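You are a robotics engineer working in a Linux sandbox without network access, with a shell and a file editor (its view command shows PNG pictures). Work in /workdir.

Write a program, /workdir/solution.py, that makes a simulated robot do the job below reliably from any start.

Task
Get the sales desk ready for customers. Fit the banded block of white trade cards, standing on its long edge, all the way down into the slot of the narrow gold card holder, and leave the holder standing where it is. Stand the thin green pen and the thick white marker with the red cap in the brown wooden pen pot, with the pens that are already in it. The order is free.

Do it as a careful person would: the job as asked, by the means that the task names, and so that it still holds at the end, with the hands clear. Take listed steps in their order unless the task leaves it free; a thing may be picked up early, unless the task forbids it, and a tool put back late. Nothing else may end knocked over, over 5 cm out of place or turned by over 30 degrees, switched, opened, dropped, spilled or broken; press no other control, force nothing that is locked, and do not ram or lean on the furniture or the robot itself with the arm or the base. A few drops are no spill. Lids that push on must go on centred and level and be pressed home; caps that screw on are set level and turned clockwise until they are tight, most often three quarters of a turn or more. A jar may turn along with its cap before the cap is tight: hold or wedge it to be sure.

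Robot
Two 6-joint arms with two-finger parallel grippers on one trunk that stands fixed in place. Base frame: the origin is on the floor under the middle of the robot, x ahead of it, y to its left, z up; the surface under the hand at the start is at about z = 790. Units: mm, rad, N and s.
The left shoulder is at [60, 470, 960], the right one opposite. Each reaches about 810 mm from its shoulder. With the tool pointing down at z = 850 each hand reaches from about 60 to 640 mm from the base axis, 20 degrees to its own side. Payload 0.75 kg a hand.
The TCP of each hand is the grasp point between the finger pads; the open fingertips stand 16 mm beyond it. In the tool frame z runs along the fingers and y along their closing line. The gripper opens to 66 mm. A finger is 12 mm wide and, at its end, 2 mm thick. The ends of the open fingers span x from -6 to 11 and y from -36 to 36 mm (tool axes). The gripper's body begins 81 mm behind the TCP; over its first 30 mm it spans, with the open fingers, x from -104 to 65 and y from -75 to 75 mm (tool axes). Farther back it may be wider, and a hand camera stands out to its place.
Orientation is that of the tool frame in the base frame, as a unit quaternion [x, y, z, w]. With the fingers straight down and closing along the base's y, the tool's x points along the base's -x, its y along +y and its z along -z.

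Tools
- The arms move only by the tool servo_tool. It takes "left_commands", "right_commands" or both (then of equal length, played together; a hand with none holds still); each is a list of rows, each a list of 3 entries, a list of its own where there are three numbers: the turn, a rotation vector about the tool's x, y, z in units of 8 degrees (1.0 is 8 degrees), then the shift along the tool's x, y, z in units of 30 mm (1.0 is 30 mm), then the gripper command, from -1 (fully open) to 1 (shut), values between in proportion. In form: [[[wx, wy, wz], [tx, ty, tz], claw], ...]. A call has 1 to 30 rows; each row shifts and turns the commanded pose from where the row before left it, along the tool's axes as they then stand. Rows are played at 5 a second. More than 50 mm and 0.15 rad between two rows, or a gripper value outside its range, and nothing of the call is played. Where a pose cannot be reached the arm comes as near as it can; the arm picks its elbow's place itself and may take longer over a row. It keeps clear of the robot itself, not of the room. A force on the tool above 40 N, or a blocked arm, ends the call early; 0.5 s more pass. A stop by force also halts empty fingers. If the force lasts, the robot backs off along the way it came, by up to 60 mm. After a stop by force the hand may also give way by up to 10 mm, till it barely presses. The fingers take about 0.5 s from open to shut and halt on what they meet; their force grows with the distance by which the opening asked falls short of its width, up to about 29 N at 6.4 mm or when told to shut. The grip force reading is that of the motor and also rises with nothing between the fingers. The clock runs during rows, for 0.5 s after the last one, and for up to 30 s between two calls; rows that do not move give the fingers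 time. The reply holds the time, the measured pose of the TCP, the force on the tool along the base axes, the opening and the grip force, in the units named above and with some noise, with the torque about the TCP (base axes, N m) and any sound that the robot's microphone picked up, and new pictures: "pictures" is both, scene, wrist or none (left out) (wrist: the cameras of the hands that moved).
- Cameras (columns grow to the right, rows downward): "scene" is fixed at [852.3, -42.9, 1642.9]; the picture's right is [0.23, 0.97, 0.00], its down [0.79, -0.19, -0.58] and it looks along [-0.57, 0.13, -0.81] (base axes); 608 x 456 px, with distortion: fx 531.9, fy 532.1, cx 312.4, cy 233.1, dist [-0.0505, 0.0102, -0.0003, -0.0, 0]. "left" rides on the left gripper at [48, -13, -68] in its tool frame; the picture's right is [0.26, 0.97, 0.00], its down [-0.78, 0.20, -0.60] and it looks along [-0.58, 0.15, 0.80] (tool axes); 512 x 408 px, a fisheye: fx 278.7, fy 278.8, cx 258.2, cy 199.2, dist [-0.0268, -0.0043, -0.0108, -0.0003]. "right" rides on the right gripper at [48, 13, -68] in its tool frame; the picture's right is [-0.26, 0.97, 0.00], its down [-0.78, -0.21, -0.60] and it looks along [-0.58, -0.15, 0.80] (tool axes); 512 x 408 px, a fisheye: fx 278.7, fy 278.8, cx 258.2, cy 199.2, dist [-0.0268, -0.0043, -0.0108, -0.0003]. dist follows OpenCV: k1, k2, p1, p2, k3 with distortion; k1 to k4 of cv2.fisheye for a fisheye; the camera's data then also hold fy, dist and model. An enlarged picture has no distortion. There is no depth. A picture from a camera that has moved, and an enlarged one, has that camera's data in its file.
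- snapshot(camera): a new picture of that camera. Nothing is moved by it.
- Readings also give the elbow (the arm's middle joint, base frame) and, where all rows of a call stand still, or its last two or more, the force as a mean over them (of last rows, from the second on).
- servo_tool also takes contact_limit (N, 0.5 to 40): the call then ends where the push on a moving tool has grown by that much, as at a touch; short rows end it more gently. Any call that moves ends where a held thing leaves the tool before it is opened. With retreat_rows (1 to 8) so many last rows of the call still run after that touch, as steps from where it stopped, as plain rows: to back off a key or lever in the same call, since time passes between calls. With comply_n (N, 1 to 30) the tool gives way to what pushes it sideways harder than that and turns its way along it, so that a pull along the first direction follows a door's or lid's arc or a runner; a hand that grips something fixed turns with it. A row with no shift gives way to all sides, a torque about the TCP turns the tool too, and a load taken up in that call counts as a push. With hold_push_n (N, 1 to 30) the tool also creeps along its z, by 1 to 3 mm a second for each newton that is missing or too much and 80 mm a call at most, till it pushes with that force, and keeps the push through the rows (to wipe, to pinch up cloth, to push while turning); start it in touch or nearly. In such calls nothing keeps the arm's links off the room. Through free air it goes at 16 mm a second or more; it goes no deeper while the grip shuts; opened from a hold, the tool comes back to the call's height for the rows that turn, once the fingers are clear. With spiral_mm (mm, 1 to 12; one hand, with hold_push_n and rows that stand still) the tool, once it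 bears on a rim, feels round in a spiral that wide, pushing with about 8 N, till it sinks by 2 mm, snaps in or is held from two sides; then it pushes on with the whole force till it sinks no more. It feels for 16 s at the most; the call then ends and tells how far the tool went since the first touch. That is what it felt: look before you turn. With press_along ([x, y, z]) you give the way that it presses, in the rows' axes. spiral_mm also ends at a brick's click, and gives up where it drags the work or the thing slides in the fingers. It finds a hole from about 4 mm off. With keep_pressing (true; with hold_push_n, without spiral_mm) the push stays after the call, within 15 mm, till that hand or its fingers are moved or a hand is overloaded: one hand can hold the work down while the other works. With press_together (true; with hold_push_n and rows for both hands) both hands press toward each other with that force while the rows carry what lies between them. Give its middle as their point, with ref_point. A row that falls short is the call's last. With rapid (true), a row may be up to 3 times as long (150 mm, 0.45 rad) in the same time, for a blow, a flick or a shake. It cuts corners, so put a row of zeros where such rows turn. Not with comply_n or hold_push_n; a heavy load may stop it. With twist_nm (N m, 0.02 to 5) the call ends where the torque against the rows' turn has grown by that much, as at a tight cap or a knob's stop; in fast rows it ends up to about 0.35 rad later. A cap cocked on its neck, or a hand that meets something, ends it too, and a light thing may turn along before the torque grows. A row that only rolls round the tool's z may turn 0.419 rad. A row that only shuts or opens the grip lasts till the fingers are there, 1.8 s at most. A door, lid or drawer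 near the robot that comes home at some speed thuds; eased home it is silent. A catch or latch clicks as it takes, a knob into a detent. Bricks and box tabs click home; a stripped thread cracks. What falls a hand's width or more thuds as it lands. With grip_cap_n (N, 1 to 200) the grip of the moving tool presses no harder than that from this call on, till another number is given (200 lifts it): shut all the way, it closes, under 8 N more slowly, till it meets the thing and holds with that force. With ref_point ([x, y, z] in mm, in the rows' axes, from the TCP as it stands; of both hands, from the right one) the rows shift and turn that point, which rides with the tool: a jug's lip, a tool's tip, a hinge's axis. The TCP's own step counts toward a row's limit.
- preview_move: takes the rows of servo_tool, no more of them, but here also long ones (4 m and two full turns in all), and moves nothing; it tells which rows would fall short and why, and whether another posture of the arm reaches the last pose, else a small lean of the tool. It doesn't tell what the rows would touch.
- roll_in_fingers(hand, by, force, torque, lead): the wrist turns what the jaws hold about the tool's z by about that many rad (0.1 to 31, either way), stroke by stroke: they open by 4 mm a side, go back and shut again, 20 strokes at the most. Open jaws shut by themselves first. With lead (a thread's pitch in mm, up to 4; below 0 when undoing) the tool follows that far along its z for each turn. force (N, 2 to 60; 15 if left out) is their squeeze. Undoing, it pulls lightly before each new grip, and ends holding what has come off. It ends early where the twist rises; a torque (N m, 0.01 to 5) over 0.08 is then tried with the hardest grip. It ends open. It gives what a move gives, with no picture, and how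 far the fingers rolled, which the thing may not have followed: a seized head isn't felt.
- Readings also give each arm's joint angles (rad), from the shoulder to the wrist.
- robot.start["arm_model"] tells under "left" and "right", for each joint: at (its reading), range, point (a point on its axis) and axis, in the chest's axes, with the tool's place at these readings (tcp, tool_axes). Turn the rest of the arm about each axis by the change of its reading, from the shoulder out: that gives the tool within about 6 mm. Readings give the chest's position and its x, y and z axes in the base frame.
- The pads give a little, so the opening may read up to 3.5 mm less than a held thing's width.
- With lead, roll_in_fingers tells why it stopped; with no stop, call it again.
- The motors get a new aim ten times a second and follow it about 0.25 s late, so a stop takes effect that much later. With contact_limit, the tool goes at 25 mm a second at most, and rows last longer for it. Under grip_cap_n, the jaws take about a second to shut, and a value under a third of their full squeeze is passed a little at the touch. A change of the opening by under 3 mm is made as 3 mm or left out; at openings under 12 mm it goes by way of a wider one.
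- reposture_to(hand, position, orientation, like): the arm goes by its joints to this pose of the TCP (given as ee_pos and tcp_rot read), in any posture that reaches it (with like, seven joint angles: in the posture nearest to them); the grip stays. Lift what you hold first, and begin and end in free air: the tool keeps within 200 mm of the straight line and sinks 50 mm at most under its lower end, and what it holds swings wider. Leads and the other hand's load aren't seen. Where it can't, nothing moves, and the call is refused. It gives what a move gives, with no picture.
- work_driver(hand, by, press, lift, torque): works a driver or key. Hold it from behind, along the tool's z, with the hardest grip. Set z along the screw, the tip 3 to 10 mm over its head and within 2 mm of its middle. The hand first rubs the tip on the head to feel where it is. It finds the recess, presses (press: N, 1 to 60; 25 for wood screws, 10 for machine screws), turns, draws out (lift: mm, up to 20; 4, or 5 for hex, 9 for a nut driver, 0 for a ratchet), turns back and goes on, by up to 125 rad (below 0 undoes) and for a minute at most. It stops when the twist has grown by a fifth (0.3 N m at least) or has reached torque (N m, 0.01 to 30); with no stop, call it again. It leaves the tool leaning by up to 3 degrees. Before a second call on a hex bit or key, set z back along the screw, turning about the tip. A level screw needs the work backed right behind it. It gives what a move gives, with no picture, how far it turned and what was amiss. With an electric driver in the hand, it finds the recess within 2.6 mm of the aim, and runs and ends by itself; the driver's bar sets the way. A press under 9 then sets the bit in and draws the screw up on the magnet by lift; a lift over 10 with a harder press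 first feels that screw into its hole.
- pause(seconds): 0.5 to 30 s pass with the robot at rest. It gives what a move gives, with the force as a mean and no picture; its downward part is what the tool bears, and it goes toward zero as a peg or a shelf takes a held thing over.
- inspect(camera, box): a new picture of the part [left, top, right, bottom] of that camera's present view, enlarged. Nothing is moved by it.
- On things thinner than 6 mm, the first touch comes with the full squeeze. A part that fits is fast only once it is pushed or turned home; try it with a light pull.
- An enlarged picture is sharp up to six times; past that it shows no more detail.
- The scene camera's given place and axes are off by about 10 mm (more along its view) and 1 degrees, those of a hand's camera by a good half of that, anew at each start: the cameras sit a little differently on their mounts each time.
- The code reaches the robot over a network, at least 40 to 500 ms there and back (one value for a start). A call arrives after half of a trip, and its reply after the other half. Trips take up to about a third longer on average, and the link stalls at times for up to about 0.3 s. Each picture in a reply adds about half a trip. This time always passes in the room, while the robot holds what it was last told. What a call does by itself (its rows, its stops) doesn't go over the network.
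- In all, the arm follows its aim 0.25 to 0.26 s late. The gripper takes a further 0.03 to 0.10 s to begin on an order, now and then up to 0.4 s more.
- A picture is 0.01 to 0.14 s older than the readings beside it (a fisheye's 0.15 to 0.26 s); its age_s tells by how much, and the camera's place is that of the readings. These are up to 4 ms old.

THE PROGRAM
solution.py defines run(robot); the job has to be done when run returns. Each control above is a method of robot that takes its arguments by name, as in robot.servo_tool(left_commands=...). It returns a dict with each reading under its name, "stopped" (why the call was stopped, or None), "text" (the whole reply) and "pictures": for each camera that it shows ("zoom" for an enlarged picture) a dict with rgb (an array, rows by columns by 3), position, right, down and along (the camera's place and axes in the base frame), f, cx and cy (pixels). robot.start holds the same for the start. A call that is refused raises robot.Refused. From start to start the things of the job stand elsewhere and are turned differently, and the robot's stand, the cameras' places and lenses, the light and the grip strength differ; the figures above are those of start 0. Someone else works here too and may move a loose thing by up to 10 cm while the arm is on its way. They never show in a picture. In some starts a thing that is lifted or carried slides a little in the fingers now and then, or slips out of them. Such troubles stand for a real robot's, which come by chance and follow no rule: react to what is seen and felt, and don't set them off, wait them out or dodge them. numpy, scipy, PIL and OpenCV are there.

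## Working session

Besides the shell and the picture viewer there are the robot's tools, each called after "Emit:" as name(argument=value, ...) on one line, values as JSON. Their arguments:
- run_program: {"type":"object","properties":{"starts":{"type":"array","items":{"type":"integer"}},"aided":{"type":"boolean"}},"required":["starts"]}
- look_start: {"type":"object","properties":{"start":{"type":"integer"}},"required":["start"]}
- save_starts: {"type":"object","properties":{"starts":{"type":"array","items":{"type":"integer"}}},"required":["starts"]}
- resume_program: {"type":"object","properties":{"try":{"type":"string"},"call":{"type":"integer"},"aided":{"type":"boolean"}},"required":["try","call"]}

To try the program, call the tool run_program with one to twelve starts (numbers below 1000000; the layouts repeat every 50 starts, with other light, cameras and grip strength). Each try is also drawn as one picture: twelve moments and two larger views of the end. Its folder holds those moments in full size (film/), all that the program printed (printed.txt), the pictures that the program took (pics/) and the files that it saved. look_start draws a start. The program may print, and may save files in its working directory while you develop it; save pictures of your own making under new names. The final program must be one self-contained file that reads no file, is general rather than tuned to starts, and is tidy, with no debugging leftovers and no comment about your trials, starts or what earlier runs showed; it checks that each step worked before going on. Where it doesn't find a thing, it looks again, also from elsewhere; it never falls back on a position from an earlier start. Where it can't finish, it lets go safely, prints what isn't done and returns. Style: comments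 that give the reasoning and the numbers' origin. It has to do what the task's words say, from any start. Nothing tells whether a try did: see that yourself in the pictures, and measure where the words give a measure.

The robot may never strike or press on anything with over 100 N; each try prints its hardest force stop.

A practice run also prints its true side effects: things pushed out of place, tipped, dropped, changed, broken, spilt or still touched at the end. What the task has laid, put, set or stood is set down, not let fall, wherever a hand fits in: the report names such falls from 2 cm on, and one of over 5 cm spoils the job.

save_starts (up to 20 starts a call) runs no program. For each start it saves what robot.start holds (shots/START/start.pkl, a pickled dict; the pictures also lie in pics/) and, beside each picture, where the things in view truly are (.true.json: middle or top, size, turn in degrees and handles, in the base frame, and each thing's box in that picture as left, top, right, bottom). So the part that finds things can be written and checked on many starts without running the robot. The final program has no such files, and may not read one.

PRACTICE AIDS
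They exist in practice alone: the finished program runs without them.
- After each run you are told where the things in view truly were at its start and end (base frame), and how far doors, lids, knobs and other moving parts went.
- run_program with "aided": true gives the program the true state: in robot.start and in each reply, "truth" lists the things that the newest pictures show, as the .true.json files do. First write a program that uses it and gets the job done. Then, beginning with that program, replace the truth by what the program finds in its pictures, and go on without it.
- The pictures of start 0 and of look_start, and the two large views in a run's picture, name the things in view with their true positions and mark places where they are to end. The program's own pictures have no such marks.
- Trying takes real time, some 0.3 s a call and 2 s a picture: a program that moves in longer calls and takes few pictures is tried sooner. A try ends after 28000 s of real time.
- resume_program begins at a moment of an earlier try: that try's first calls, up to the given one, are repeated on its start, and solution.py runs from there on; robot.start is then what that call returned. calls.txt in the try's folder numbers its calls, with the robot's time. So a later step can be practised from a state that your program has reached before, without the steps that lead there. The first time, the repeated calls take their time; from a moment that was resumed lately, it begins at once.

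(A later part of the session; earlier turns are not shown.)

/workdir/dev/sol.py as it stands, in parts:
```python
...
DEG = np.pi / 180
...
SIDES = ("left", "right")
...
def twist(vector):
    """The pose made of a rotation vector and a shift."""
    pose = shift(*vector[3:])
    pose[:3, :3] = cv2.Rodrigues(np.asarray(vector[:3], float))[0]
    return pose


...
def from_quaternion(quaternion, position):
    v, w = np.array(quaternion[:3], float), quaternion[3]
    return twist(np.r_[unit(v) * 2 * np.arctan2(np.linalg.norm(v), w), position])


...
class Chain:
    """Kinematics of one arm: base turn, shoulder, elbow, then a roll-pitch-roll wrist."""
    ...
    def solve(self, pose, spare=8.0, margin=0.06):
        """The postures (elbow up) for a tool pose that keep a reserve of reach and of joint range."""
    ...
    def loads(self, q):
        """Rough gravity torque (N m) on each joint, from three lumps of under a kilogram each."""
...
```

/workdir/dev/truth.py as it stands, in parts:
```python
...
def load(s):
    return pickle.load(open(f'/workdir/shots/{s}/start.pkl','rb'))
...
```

```bash
cd /workdir; cat dev/base0.py; cat dev/truth.py; cat dev/t3.py; cat dev/t8.py; cat solution.py | tail -80; cat start0/pics/000_left.json; cat shots/0/pics/*scene*.true.json | head -c 3000
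```

```text
import numpy as np, pickle, cv2
from scipy.spatial.transform import Rotation as Rot
def Rx(a): c,s=np.cos(a),np.sin(a); return np.array([[1,0,0],[0,c,-s],[0,s,c]])
def Ry(a): c,s=np.cos(a),np.sin(a); return np.array([[c,0,s],[0,1,0],[-s,0,c]])
def Rz(a): c,s=np.cos(a),np.sin(a); return np.array([[c,-s,0],[s,c,0],[0,0,1]])
def rv(R): return Rot.from_matrix(R).as_rotvec()
def ex(v): return Rot.from_rotvec(v).as_matrix()
LO=np.array([-3.054,-1.815,0.035,-3.054,-1.833,-3.054]);HI=np.array([3.054,1.222,3.107,3.054,2.199,3.054])
L1,OFF,L2,L3=305.9,0.1958,300.0,199.7
def sh(side): return np.array([60,470 if side=='left' else -470,960.])
def fk(side,q):
    s=-1 if side=='left' else 1
    H=Rz(s*q[0]); e=sh(side)+H@Ry(q[1]+OFF)[:,2]*L1
    F=H@Ry(q[1]+q[2]); w=e+F[:,2]*L2
    R=F@Rz(s*q[3])@Ry(q[4])@Rz(s*q[5])
    return R,w+R[:,2]*L3
def ik(side,R,p):
    s=-1 if side=='left' else 1
    w=p-R[:,2]*L3-sh(side); d=np.linalg.norm(w)
    if d>L1+L2-1: return []
    h=np.arctan2(w[1],w[0]); a=np.arctan2(np.hypot(*w[:2]),w[2])
    u=a-np.arccos((L1*L1+d*d-L2*L2)/(2*L1*d)); f=a+np.arccos((L2*L2+d*d-L1*L1)/(2*L2*d))
    M=(Rz(h)@Ry(f)).T@R
    out=[]
    for k in (1,-1):
        q=np.array([s*h,u-OFF,f-u+OFF,s*np.arctan2(k*M[1,2],k*M[0,2]),k*np.arccos(np.clip(M[2,2],-1,1)),s*np.arctan2(k*M[2,1],-k*M[2,0])])
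        if (q>LO).all() and (q<HI).all(): out.append(q)
    return out
def down(yaw,pitch=0,roll=0): return Rz(yaw)@Ry(np.pi)@Ry(pitch)@Rx(roll)
class Bot:
    def __init__(s,robot):
        s.r=robot; s.last=dict(robot.start); s.log=[('start',{},dict(robot.start))]; s.claw={'left':-1,'right':-1}
    def call(s,name,**k):
        r=getattr(s.r,name)(**k)
        if 'left_ee_pos' in r: s.last=r
        r=dict(r); r['state']={k_:v for k_,v in s.last.items() if k_ not in('pictures','text','truth','state')}
        s.log.append((name,k,r)); return r
    def pose(s,side): return Rot.from_quat(s.last[side+'_tcp_rot']).as_matrix(),np.array(s.last[side+'_ee_pos'])
    def q(s,side): return np.delete(np.array(s.last[side+'_joint angles']),2)
    def follow(s,side,poses,**k):
        R,p=s.pose(side); rows=[]
        for R2,p2 in poses:
            rows.append([list(rv(R.T@R2)/np.radians(8)),list(R.T@(p2-p)/30),s.claw[side]]); R,p=R2,p2
        for i in range(0,len(rows),30):
            r=s.call('servo_tool',**{side+'_commands':rows[i:i+30]},**k)
            if r['stopped']: print('STOP',r['stopped']); break
        return r
    def line(s,side,R2,p2,step=30,**k):
        R,p=s.pose(side); w=rv(R.T@R2); n=int(max(np.linalg.norm(p2-p)/step,np.linalg.norm(w)/0.12))+1
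        return s.follow(side,[(R@ex(w*t),p+(p2-p)*t) for t in np.arange(1,n+1)/n],**k)
    def joint(s,side,q2,**k):
        q=s.q(side); n=2
        while True:
            P=[fk(side,q+(q2-q)*t) for t in np.arange(n+1)/n]
            if all(np.linalg.norm(a[1]-b[1])<35 and np.linalg.norm(rv(a[0].T@b[0]))<0.12 for a,b in zip(P,P[1:])): break
            n+=1
        return s.follow(side,P[1:],**k)
    def grip(s,side,gap,**k):
        s.claw[side]=float(1-gap/33); return s.call('servo_tool',**{side+'_commands':[[[0,0,0],[0,0,0],s.claw[side]]]*2},**k)
    def save(s): pickle.dump(s.log,open('log.pkl','wb'))
def axes(c): return np.array([c['right'],c['down'],c['along']]).T
def projc(c,X):
    m=c.get('model'); fy=c.get('fy',c['f'])
    if m=='fisheye':
        r=np.hypot(X[...,0],X[...,1])+1e-9; t=np.arctan2(r,X[...,2]); k=c['dist']; t2=t*t
        s=t*(1+t2*(k[0]+t2*(k[1]+t2*(k[2]+t2*k[3]))))/r; x,y=X[...,0]*s,X[...,1]*s
    else:
        x,y=X[...,0]/X[...,2],X[...,1]/X[...,2]
        if m=='radial':
            k=c['dist']; r2=x*x+y*y; g=1+r2*(k[0]+r2*(k[1]+r2*k[4]))
            x,y=x*g+2*k[2]*x*y+k[3]*(r2+2*x*x),y*g+k[2]*(r2+2*y*y)+2*k[3]*x*y
    return np.stack([c['f']*x+c['cx'],fy*y+c['cy']],-1)
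def proj(c,P): return projc(c,(np.asarray(P,float)-c['position'])@axes(c))
def thing(r,name,lying=True):
    for t in r['truth']:
        if t['name']==name and 'centre' in t and not(name=='pen' and t['size'][2]>100): return t
import json,pickle
def load(s):
    return pickle.load(open(f'/workdir/shots/{s}/start.pkl','rb'))
def truth(s):
    T={}
    for c in ['scene','left','right']:
        for t in json.load(open(f'/workdir/shots/{s}/pics/000_{c}.true.json'))['things']:
            if 'centre' in t: T[(t['name'],tuple(t['centre']))]=t
    R={'potpens':[]}
    for t in T.values():
        n=t['name']
        if n=='pen' and t['size'][2]>100: R['potpens'].append(t)
        else: R[n]=t
    return R
from fit0 import *
np.set_printoptions(precision=2,suppress=True,linewidth=200)
D=pickle.load(open('dev/D0.pkl','rb'))
m=holder(105,40,30,2.2,54,104,2.6)
Pw=m[0]@Rz(np.pi).T+[404,76,790]
def jac(side,q):
    R,p=fk(side,q);J=np.zeros((6,6))
    for k in range(6):
        R2,p2=fk(side,q+np.eye(6)[k]*1e-5);J[:3,k]=(p2-p)/1e-5;J[3:,k]=rv(R2@R.T)/1e-5
    return J
def grav(side,q):
    def U(q):
        s=-1 if side=='left' else 1
        H=Rz(s*q[0]); e=H@Ry(q[1]+OFF)[:,2]*L1;F=H@Ry(q[1]+q[2]); w=e+F[:,2]*L2;R,p=fk(side,q);p=p-sh(side)
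        return 0.8*e[2]*.7+0.9*(e[2]+w[2])/2+0.9*(w+(p-w)*.45-R[:,0]*15)[2]
    return np.array([-(U(q+np.eye(6)[k]*1e-5)-U(q))/1e-5 for k in range(6)])*9.81e-3
for side in('left','right'):
  V=[d for d in D if d[0]==side]
  JJ=[jac(side,d[1]) for d in V];GG=[grav(side,d[1]) for d in V];FF=[J[:3].T@np.array(d[8])/1000 for J,d in zip(JJ,V)]
  for mode in('off','off+grav','off+grav+base','all'):
    def cam(x,k):
        _,q,Rt,pt,c,i,u,n,F=V[k]
        dq=x[:6]*.01+(x[12:18]*.01*GG[k] if 'grav' in mode or mode=='all' else 0)+(x[24:30]*.01*FF[k] if mode=='all' else 0)
        R0,p0=fk(side,q);R1,p1=fk(side,q+dq);dR=R1@R0.T
        A=dR@axes(c)@ex(x[6:9]*.01);o=pt+p1-p0+dR@(c['position']-pt+Rt@x[9:12])
        if 'base' in mode or mode=='all':
            B=ex(x[18:21]*.01);A=B@A;o=B@(o-sh(side))+sh(side)+x[21:24]
        return A,o
    def res(x,split=False):
        out=[]
        for k,(_,q,Rt,pt,c,i,u,n,F) in enumerate(V):
            A,o=cam(x,k);X=(Pw[i]-o)@A
            out.append(((projc(c,X)-u)*n).sum(1)*X[:,2]/c['f'])
        if split: return out
        return np.r_[np.concatenate([o[::4] for o in out]),x*.15]
    s=least_squares(res,np.zeros(30),loss='soft_l1');x=s.x
    print(side,mode,'rms mm',np.array([np.sqrt(np.mean(o**2)) for o in res(x,True)]).round(1))
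    print('   off',np.degrees(x[:6]*.01),'mount',np.degrees(x[6:9]*.01),x[9:12],'grav',np.degrees(x[12:18]*.01),'\n   base',np.degrees(x[18:21]*.01),x[21:24],np.degrees(x[24:30]*.01))
import sys,time;sys.path.insert(0,'/workdir/dev')
from sol import *
from truth import *
np.set_printoptions(precision=1,suppress=True,linewidth=200)
NAMES={'holder':'card holder','pot':'pen pot','cards':'banded trade cards','pen':'pen','marker':'marker pen','monitor':'monitor'}
REST={'holder':0,'pot':0,'cards':27,'pen':5,'marker':9,'monitor':0}
def campose(c):
    T=shift(*c['position']);T[:3,:3]=np.array([c['right'],c['down'],c['along']]).T;return T
for s in range(int(sys.argv[1]),int(sys.argv[2])):
    c=load(s)['pictures']['scene'];T=truth(s);v=View('scene',c);C=campose(c);v.classify(v.desk_colour(C,None));plane=inverse(C)@shift(z=DESK)
    out=[];t0=time.time()
    for n,sh in SHAPES.items():
        rest=shift(z=REST[n]);step=5 if n!='monitor' else 15
        spots=grid(np.arange(250,750,step),np.arange(-500,400,step)).astype(float) if n!='monitor' else grid(np.arange(600,900,step),np.arange(-400,0,step)).astype(float)
        spots=v.likely(sh,plane,rest,spots)
        yaws=np.arange(0,2*np.pi if n!='cards' else np.pi,10*DEG) if n not in('pot','monitor') else [0.]
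        F=v.search(sh,plane,rest,spots,yaws,step) if len(spots) else []
        t=T.get(NAMES[n])
        if not F: out.append(n+' none');continue
        b=F[0];far=[f[0] for f in F if np.hypot(f[1]-b[1],f[2]-b[2])>50]
        e=f"{b[1]-t['centre'][0]:.0f},{b[2]-t['centre'][1]:.0f},{(np.degrees(wrap(b[3]-t['yaw']*DEG))+(90 if n=='cards' else 180))%(180 if n=='cards' else 360)-(90 if n=='cards' else 180) if len(yaws)>1 else 0:.0f}" if t else f'?{b[1]:.0f},{b[2]:.0f}'
        out.append(f"{n[:3]} {b[0]:.2f}/{far[0] if far else 0:.2f} {e}".ljust(25))
    print(str(s).ljust(2),*out,f'{time.time()-t0:.0f}s',flush=True)
        if (q>LO).all() and (q<HI).all(): out.append(q)
    return out
def down(yaw,pitch=0,roll=0): return Rz(yaw)@Ry(np.pi)@Ry(pitch)@Rx(roll)
class Bot:
    def __init__(s,robot):
        s.r=robot; s.last=dict(robot.start); s.log=[('start',{},dict(robot.start))]; s.claw={'left':-1,'right':-1}
    def call(s,name,**k):
        r=getattr(s.r,name)(**k)
        if 'left_ee_pos' in r: s.last=r
        r=dict(r); r['state']={k_:v for k_,v in s.last.items() if k_ not in('pictures','text','truth','state')}
        s.log.append((name,k,r)); return r
    def pose(s,side): return Rot.from_quat(s.last[side+'_tcp_rot']).as_matrix(),np.array(s.last[side+'_ee_pos'])
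    def q(s,side): return np.delete(np.array(s.last[side+'_joint angles']),2)
    def follow(s,side,poses,**k):
        R,p=s.pose(side); rows=[]
        for R2,p2 in poses:
            rows.append([list(rv(R.T@R2)/np.radians(8)),list(R.T@(p2-p)/30),s.claw[side]]); R,p=R2,p2
        for i in range(0,len(rows),30):
            r=s.call('servo_tool',**{side+'_commands':rows[i:i+30]},**k)
            if r['stopped']: print('STOP',r['stopped']); break
        return r
    def line(s,side,R2,p2,step=30,**k):
        R,p=s.pose(side); w=rv(R.T@R2); n=int(max(np.linalg.norm(p2-p)/step,np.linalg.norm(w)/0.12))+1
        return s.follow(side,[(R@ex(w*t),p+(p2-p)*t) for t in np.arange(1,n+1)/n],**k)
    def joint(s,side,q2,**k):
        q=s.q(side); n=2
        while True:
            P=[fk(side,q+(q2-q)*t) for t in np.arange(n+1)/n]
            if all(np.linalg.norm(a[1]-b[1])<35 and np.linalg.norm(rv(a[0].T@b[0]))<0.12 for a,b in zip(P,P[1:])): break
            n+=1
        return s.follow(side,P[1:],**k)
    def grip(s,side,gap,**k):
        s.claw[side]=float(1-gap/33); return s.call('servo_tool',**{side+'_commands':[[[0,0,0],[0,0,0],s.claw[side]]]*2},**k)
    def save(s): pickle.dump(s.log,open('log.pkl','wb'))
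def axes(c): return np.array([c['right'],c['down'],c['along']]).T
def projc(c,X):
    m=c.get('model'); fy=c.get('fy',c['f'])
    if m=='fisheye':
        r=np.hypot(X[...,0],X[...,1])+1e-9; t=np.arctan2(r,X[...,2]); k=c['dist']; t2=t*t
        s=t*(1+t2*(k[0]+t2*(k[1]+t2*(k[2]+t2*k[3]))))/r; x,y=X[...,0]*s,X[...,1]*s
    else:
        x,y=X[...,0]/X[...,2],X[...,1]/X[...,2]
        if m=='radial':
            k=c['dist']; r2=x*x+y*y; g=1+r2*(k[0]+r2*(k[1]+r2*k[4]))
            x,y=x*g+2*k[2]*x*y+k[3]*(r2+2*x*x),y*g+k[2]*(r2+2*y*y)+2*k[3]*x*y
    return np.stack([c['f']*x+c['cx'],fy*y+c['cy']],-1)
def proj(c,P): return projc(c,(np.asarray(P,float)-c['position'])@axes(c))
def thing(r,name,lying=True):
    for t in r['truth']:
        if t['name']==name and 'centre' in t and not(name=='pen' and t['size'][2]>100): return t
def run(robot):
    b=Bot(robot); st=robot.start
    H=np.array(thing(st,'card holder')['centre'])
    rng=np.random.default_rng(1)
    park={'left':np.array([260,400,1080.]),'right':np.array([260,-400,1080.])}
    mount={}
    for side in park:
        R,p=b.pose(side); c=st['pictures'][side]; mount[side]=(R.T@axes(c),R.T@(c['position']-p))
    for side,other in (('left','right'),('right','left')):
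        b.line(other,down(0),park[other])
        k=0
        while k<(30 if side=='left' else 16):
            R=down(rng.uniform(-2.4,2.4),rng.uniform(-.6,.6),rng.uniform(-.5,.5))
            d=np.array([rng.uniform(-.25,.25),rng.uniform(-.45,.1),1]); d/=np.linalg.norm(d)
            dist=rng.uniform(170,330)
            p=H-R@(mount[side][1]+mount[side][0]@d*dist)
            if p[2]<905 or p[0]>500 or p[0]<280 or (p[0]>430 and p[1]>120 and p[2]<1000) or abs(p[1])>260: continue
            S=[q for q in ik(side,R,p) if abs(q[3])<1.2 and q[4]>0.45 and q[2]>0.35]
            if not S: continue
            q0=b.q(side)
            if min(fk(side,q0+(S[0]-q0)*t)[1][2] for t in np.linspace(0,1,20))<895: continue
            b.joint(side,S[0]); k+=1
            b.call('pause',seconds=0.6)
            c=b.call('snapshot',camera=side)['pictures'][side]
            u=proj(c,H); h=75*c['f']/np.linalg.norm(H-c['position'])+28
            box=[max(0,u[0]-h),max(0,u[1]-h),min(511,u[0]+h),min(407,u[1]+h)]
            b.call('inspect',camera=side,box=[int(x) for x in box])
        R,p=b.pose(side); b.line(side,R,p+[0,0,40])
        b.joint(side,[q for q in ik(side,down(0),park[side]) if q[4]>0][0])
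    b.save()
{"position": [322.2, 185.7, 1098.3], "right": [-0.255, 0.9669, 0.0098], "down": [0.781, 0.2, 0.5916], "along": [0.57, 0.1585, -0.8062], "f": 278.7, "cx": 258.2, "cy": 199.2, "fy": 278.8, "dist": [-0.0268, -0.0043, -0.0108, -0.0003], "model": "fisheye", "age_s": 0.205}{"time_s": 0.0, "things": [{"name": "banded trade cards", "centre": [399.0, -84.0, 817.0], "size": [90.0, 20.0, 54.0], "yaw": 134.0, "tilt": 0, "foot_top_z": [790.0, 844.0], "box": [202, 273, 248, 332]}, {"name": "card holder", "centre": [404.0, 76.0, 817.0], "size": [105.0, 40.0, 55.0], "yaw": -180.0, "tilt": 0, "foot_top_z": [790.0, 845.0], "box": [299, 257, 335, 323]}, {"name": "pen", "centre": [499.0, 135.0, 795.0], "size": [142.0, 12.0, 10.0], "yaw": -172.0, "tilt": 0, "foot_top_z": [790.0, 800.0], "box": [345, 300, 380, 373]}, {"name": "marker pen", "centre": [389.0, -195.0, 799.0], "size": [135.0, 20.0, 18.0], "yaw": -22.0, "tilt": 0, "foot_top_z": [790.0, 808.0], "box": [144, 279, 180, 353]}, {"name": "pen", "centre": [588.0, 240.0, 871.0], "size": [11.0, 11.0, 150.0], "yaw": -157.0, "tilt": 11, "foot_top_z": [796.0, 945.0], "box": [443, 323, 456, 372]}, {"name": "pen", "centre": [602.0, 274.0, 871.0], "size": [11.0, 11.0, 150.0], "yaw": 113.0, "tilt": 11, "foot_top_z": [796.0, 945.0], "box": [453, 328, 496, 379]}, {"name": "pen", "centre": [623.0, 226.0, 871.0], "size": [11.0, 11.0, 150.0], "yaw": -67.0, "tilt": 11, "foot_top_z": [796.0, 945.0], "box": [445, 359, 457, 378]}, {"name": "pen pot", "centre": [613.0, 250.0, 847.0], "size": [96.0, 96.0, 115.0], "yaw": 90.0, "tilt": 0, "foot_top_z": [790.0, 905.0], "box": [418, 328, 499, 415]}, {"name": "pen", "centre": [637.0, 260.0, 871.0], "size": [11.0, 11.0, 150.0], "yaw": 23.0, "tilt": 11, "foot_top_z": [796.0, 945.0], "box": [460, 366,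 498, 385]}, {"name": "monitor", "centre": [730.0, -200.0, 995.0], "size": [550.0, 160.0, 410.0], "yaw": -90.0, "tilt": 0, "foot_top_z": [790.0, 1200.0], "box": [19, 383, 410, 470]}, {"name": "desk cash drawer", "centre": [465.0, -22.0, 651.0], "handles": [[308.0, -22.0, 685.0]], "moves": "slides", "axis": [-1.0, 0.0, 0.0], "now": 0.0, "shut_open": [0.0, 304.0]}, {"name": "monitor power switch", "centre": [675.0, -280.0, 807.0], "handles": [[664.0, -280.0, 812.0]], "moves": "turns", "axis": [0.0, -1.0, 0.0], "pivot": [675.0, -280.0, 805.0], "now": -7.0, "shut_open": [-7.0, 7.0]}]}
```

View /workdir/start0/pics/000_scene.png

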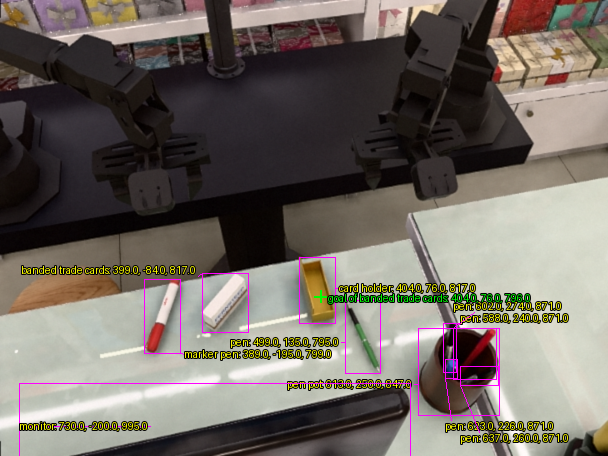

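```bash
cd /workdir; df -h . | tail -1; cat > dev/t9.py <<'EOF'
import sys,pickle;sys.path.insert(0,'/workdir/dev')
from sol import *
np.set_printoptions(precision=2,suppress=True,linewidth=200)
L=pickle.load(open('runs/005_start0/log.pkl','rb'))
st=L[0][2]
for side in SIDES:
    ch=Chain(side,st); aim=from_quaternion(st[side+'_tcp_rot'],st[side+'_ee_pos']); D=[];prev=None
    def qa(T,q):
        S=ch.solve(T,0,0); return min(S,key=lambda s:abs(s-q).sum()) if S else None
    for n,k,r in L[1:]:
        if n=='servo_tool' and side+'_commands' in k:
            for w,t,c in k[side+'_commands']:
                prev=aim; aim=aim@twist(np.r_[np.array(w)*8*DEG,np.array(t)*30])
            moved=True
        if n=='pause' and prev is not None:
            q=np.array(r[side+'_joint angles'])[ch.REAL]; a=qa(aim,q); b=qa(prev,q)
            if a is not None and b is not None: D.append((a-q,a-b,ch.loads(q)))
            prev=None
    D=np.array(D)
    for j in range(6):
        m=abs(D[:,1,j])>0.004
        A=np.c_[np.ones(m.sum()),np.sign(D[m,1,j]),D[m,2,j]]
        x=np.linalg.lstsq(A,D[m,0,j]/DEG,rcond=None)[0]
        print(side,j,'const,fric,load (deg)',x,'rms',np.std(A@x-D[m,0,j]/DEG).round(2),'load rng',D[:,2,j].min().round(2),D[:,2,j].max().round(2))
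    if side=='left':
        for j in (0,1,2,4): print(j,[(round(a/DEG,1),round(b/DEG,1)) for a,b in zip(D[:14,1,j].tolist(),D[:14,0,j].tolist())])
EOF
export OMP_NUM_THREADS=1; timeout 100 python3 dev/t9.py
```

```text
/dev/vda        252G  1.7G   80G   3% /
left 0 const,fric,load (deg) [-0.12  0.15  0.  ] rms 0.1 load rng 0.0 0.0
left 1 const,fric,load (deg) [ 1.01  1.03 -0.2 ] rms 0.19 load rng 2.01 9.96
left 2 const,fric,load (deg) [ 5.45  0.2  -1.34] rms 0.3 load rng 3.68 4.14
left 3 const,fric,load (deg) [0.29 0.19 0.54] rms 0.22 load rng -0.45 0.35
left 4 const,fric,load (deg) [-0.17  0.15  0.25] rms 0.23 load rng -0.23 0.41
left 5 const,fric,load (deg) [-0.06  0.16 -0.34] rms 0.17 load rng -0.05 0.05
0 [(-0.2, -0.1), (0.3, 0.0), (1.6, -0.0), (-0.5, -0.4), (0.2, 0.1), (-1.6, -0.2), (-0.2, -0.1), (1.1, -0.0), (-0.2, -0.2), (0.4, -0.0), (0.4, -0.1), (-0.6, -0.2), (-5.4, -0.4), (5.0, -0.0)]
1 [(1.5, 0.3), (-0.6, -1.6), (2.7, -0.3), (-1.3, -1.2), (0.2, 0.3), (0.0, 0.7), (-0.8, -1.3), (0.7, 0.3), (0.3, 0.4), (-0.3, -1.9), (0.4, -0.1), (-3.8, -1.9), (-2.0, -1.1), (0.5, 0.6)]
2 [(-2.3, 0.4), (1.6, 0.5), (-5.3, 1.2), (2.2, 0.1), (-0.2, 0.0), (-0.2, -0.3), (1.2, 0.3), (-1.9, -0.0), (-0.5, -0.1), (2.7, 0.4), (-1.1, 0.5), (8.8, 0.8), (1.5, 0.2), (0.6, 0.4)]
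4 [(0.6, -0.2), (-1.6, -0.4), (6.2, -0.6), (-1.5, -0.1), (-0.5, -0.2), (1.4, 0.1), (-1.2, -0.5), (1.1, 0.0), (0.7, 0.3), (-3.9, -0.2), (1.6, -0.1), (-8.9, -0.6), (0.8, 0.4), (-3.2, -0.3)]
right 0 const,fric,load (deg) [0.04 0.04 0.  ] rms 0.25 load rng 0.0 0.0
right 1 const,fric,load (deg) [ 1.45  1.19 -0.24] rms 0.25 load rng 2.11 10.57
right 2 const,fric,load (deg) [-3.03  0.08  0.85] rms 0.48 load rng 3.94 4.31
right 3 const,fric,load (deg) [ 0.25  0.08 -0.15] rms 0.17 load rng -0.5 0.51
right 4 const,fric,load (deg) [-0.22  0.05 -1.2 ] rms 0.26 load rng 0.02 0.33
right 5 const,fric,load (deg) [ 0.04  0.14 -1.87] rms 0.28 load rng -0.06 0.06
```

```bash
cd /workdir; cat dev/mf.py dev/mont.py; ls runs/004_start3/pics | head -30; python3 - <<'EOF'
import pickle,sys
sys.path.insert(0,'dev')
import numpy as np,cv2
ims=[]
for s in (3,9,12,14):
    L=pickle.load(open(f'runs/004_start{s}/log.pkl','rb'))
    z=[r['pictures']['zoom']['rgb'] for n,k,r in L if n=='inspect']
    ims.append(z[-1])
    print(s,len(z),z[-1].shape)
h=min(i.shape[0] for i in ims)
ims=[cv2.resize(i,(500,int(500*i.shape[0]/i.shape[1])))[:373] for i in ims]
cv2.imwrite('dev/m.png',np.vstack([np.hstack(ims[:2]),np.hstack(ims[2:])])[...,::-1])
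EOF
```

```text
import sys,numpy as np,os
from PIL import Image
sys.path.insert(0,'/workdir/dev')
from mont import mont
cols=int(sys.argv[1]); sc=float(sys.argv[2]); fs=sys.argv[3:]
ims=[]
for f in fs:
    i=Image.open(f).convert('RGB'); i=i.resize((int(i.width*sc),int(i.height*sc)),Image.LANCZOS); ims.append(np.array(i))
mont(ims,cols,'/workdir/dev/m.png',[os.path.basename(f) for f in fs])
import pickle,sys,numpy as np
from PIL import Image, ImageDraw
def mont(ims,cols,out,labels=None):
    w=max(i.shape[1] for i in ims);h=max(i.shape[0] for i in ims)
    rows=(len(ims)+cols-1)//cols
    M=Image.new('RGB',(w*cols,h*rows))
    d=ImageDraw.Draw(M)
    for k,i in enumerate(ims):
        M.paste(Image.fromarray(i),((k%cols)*w,(k//cols)*h))
        if labels: d.text(((k%cols)*w+3,(k//cols)*h+3),str(labels[k]),fill=(0,255,0))
    M.save(out)
if __name__=='__main__':
    cam=sys.argv[1];a,b=int(sys.argv[2]),int(sys.argv[3])
    ims=[pickle.load(open(f'shots/{s}/start.pkl','rb'))['pictures'][cam]['rgb'] for s in range(a,b)]
    mont(ims,3,'dev/m.png',list(range(a,b)))
000_left.json
000_left.png
000_right.json
000_right.png
000_scene.json
000_scene.png
001_zoom.json
001_zoom.png
002_zoom.json
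002_zoom.png
003_zoom.json
003_zoom.png
004_zoom.json
004_zoom.png
005_zoom.json
005_zoom.png
3 5 (454, 608, 3)
9 5 (454, 608, 3)
12 5 (454, 608, 3)
14 4 (454, 608, 3)
```

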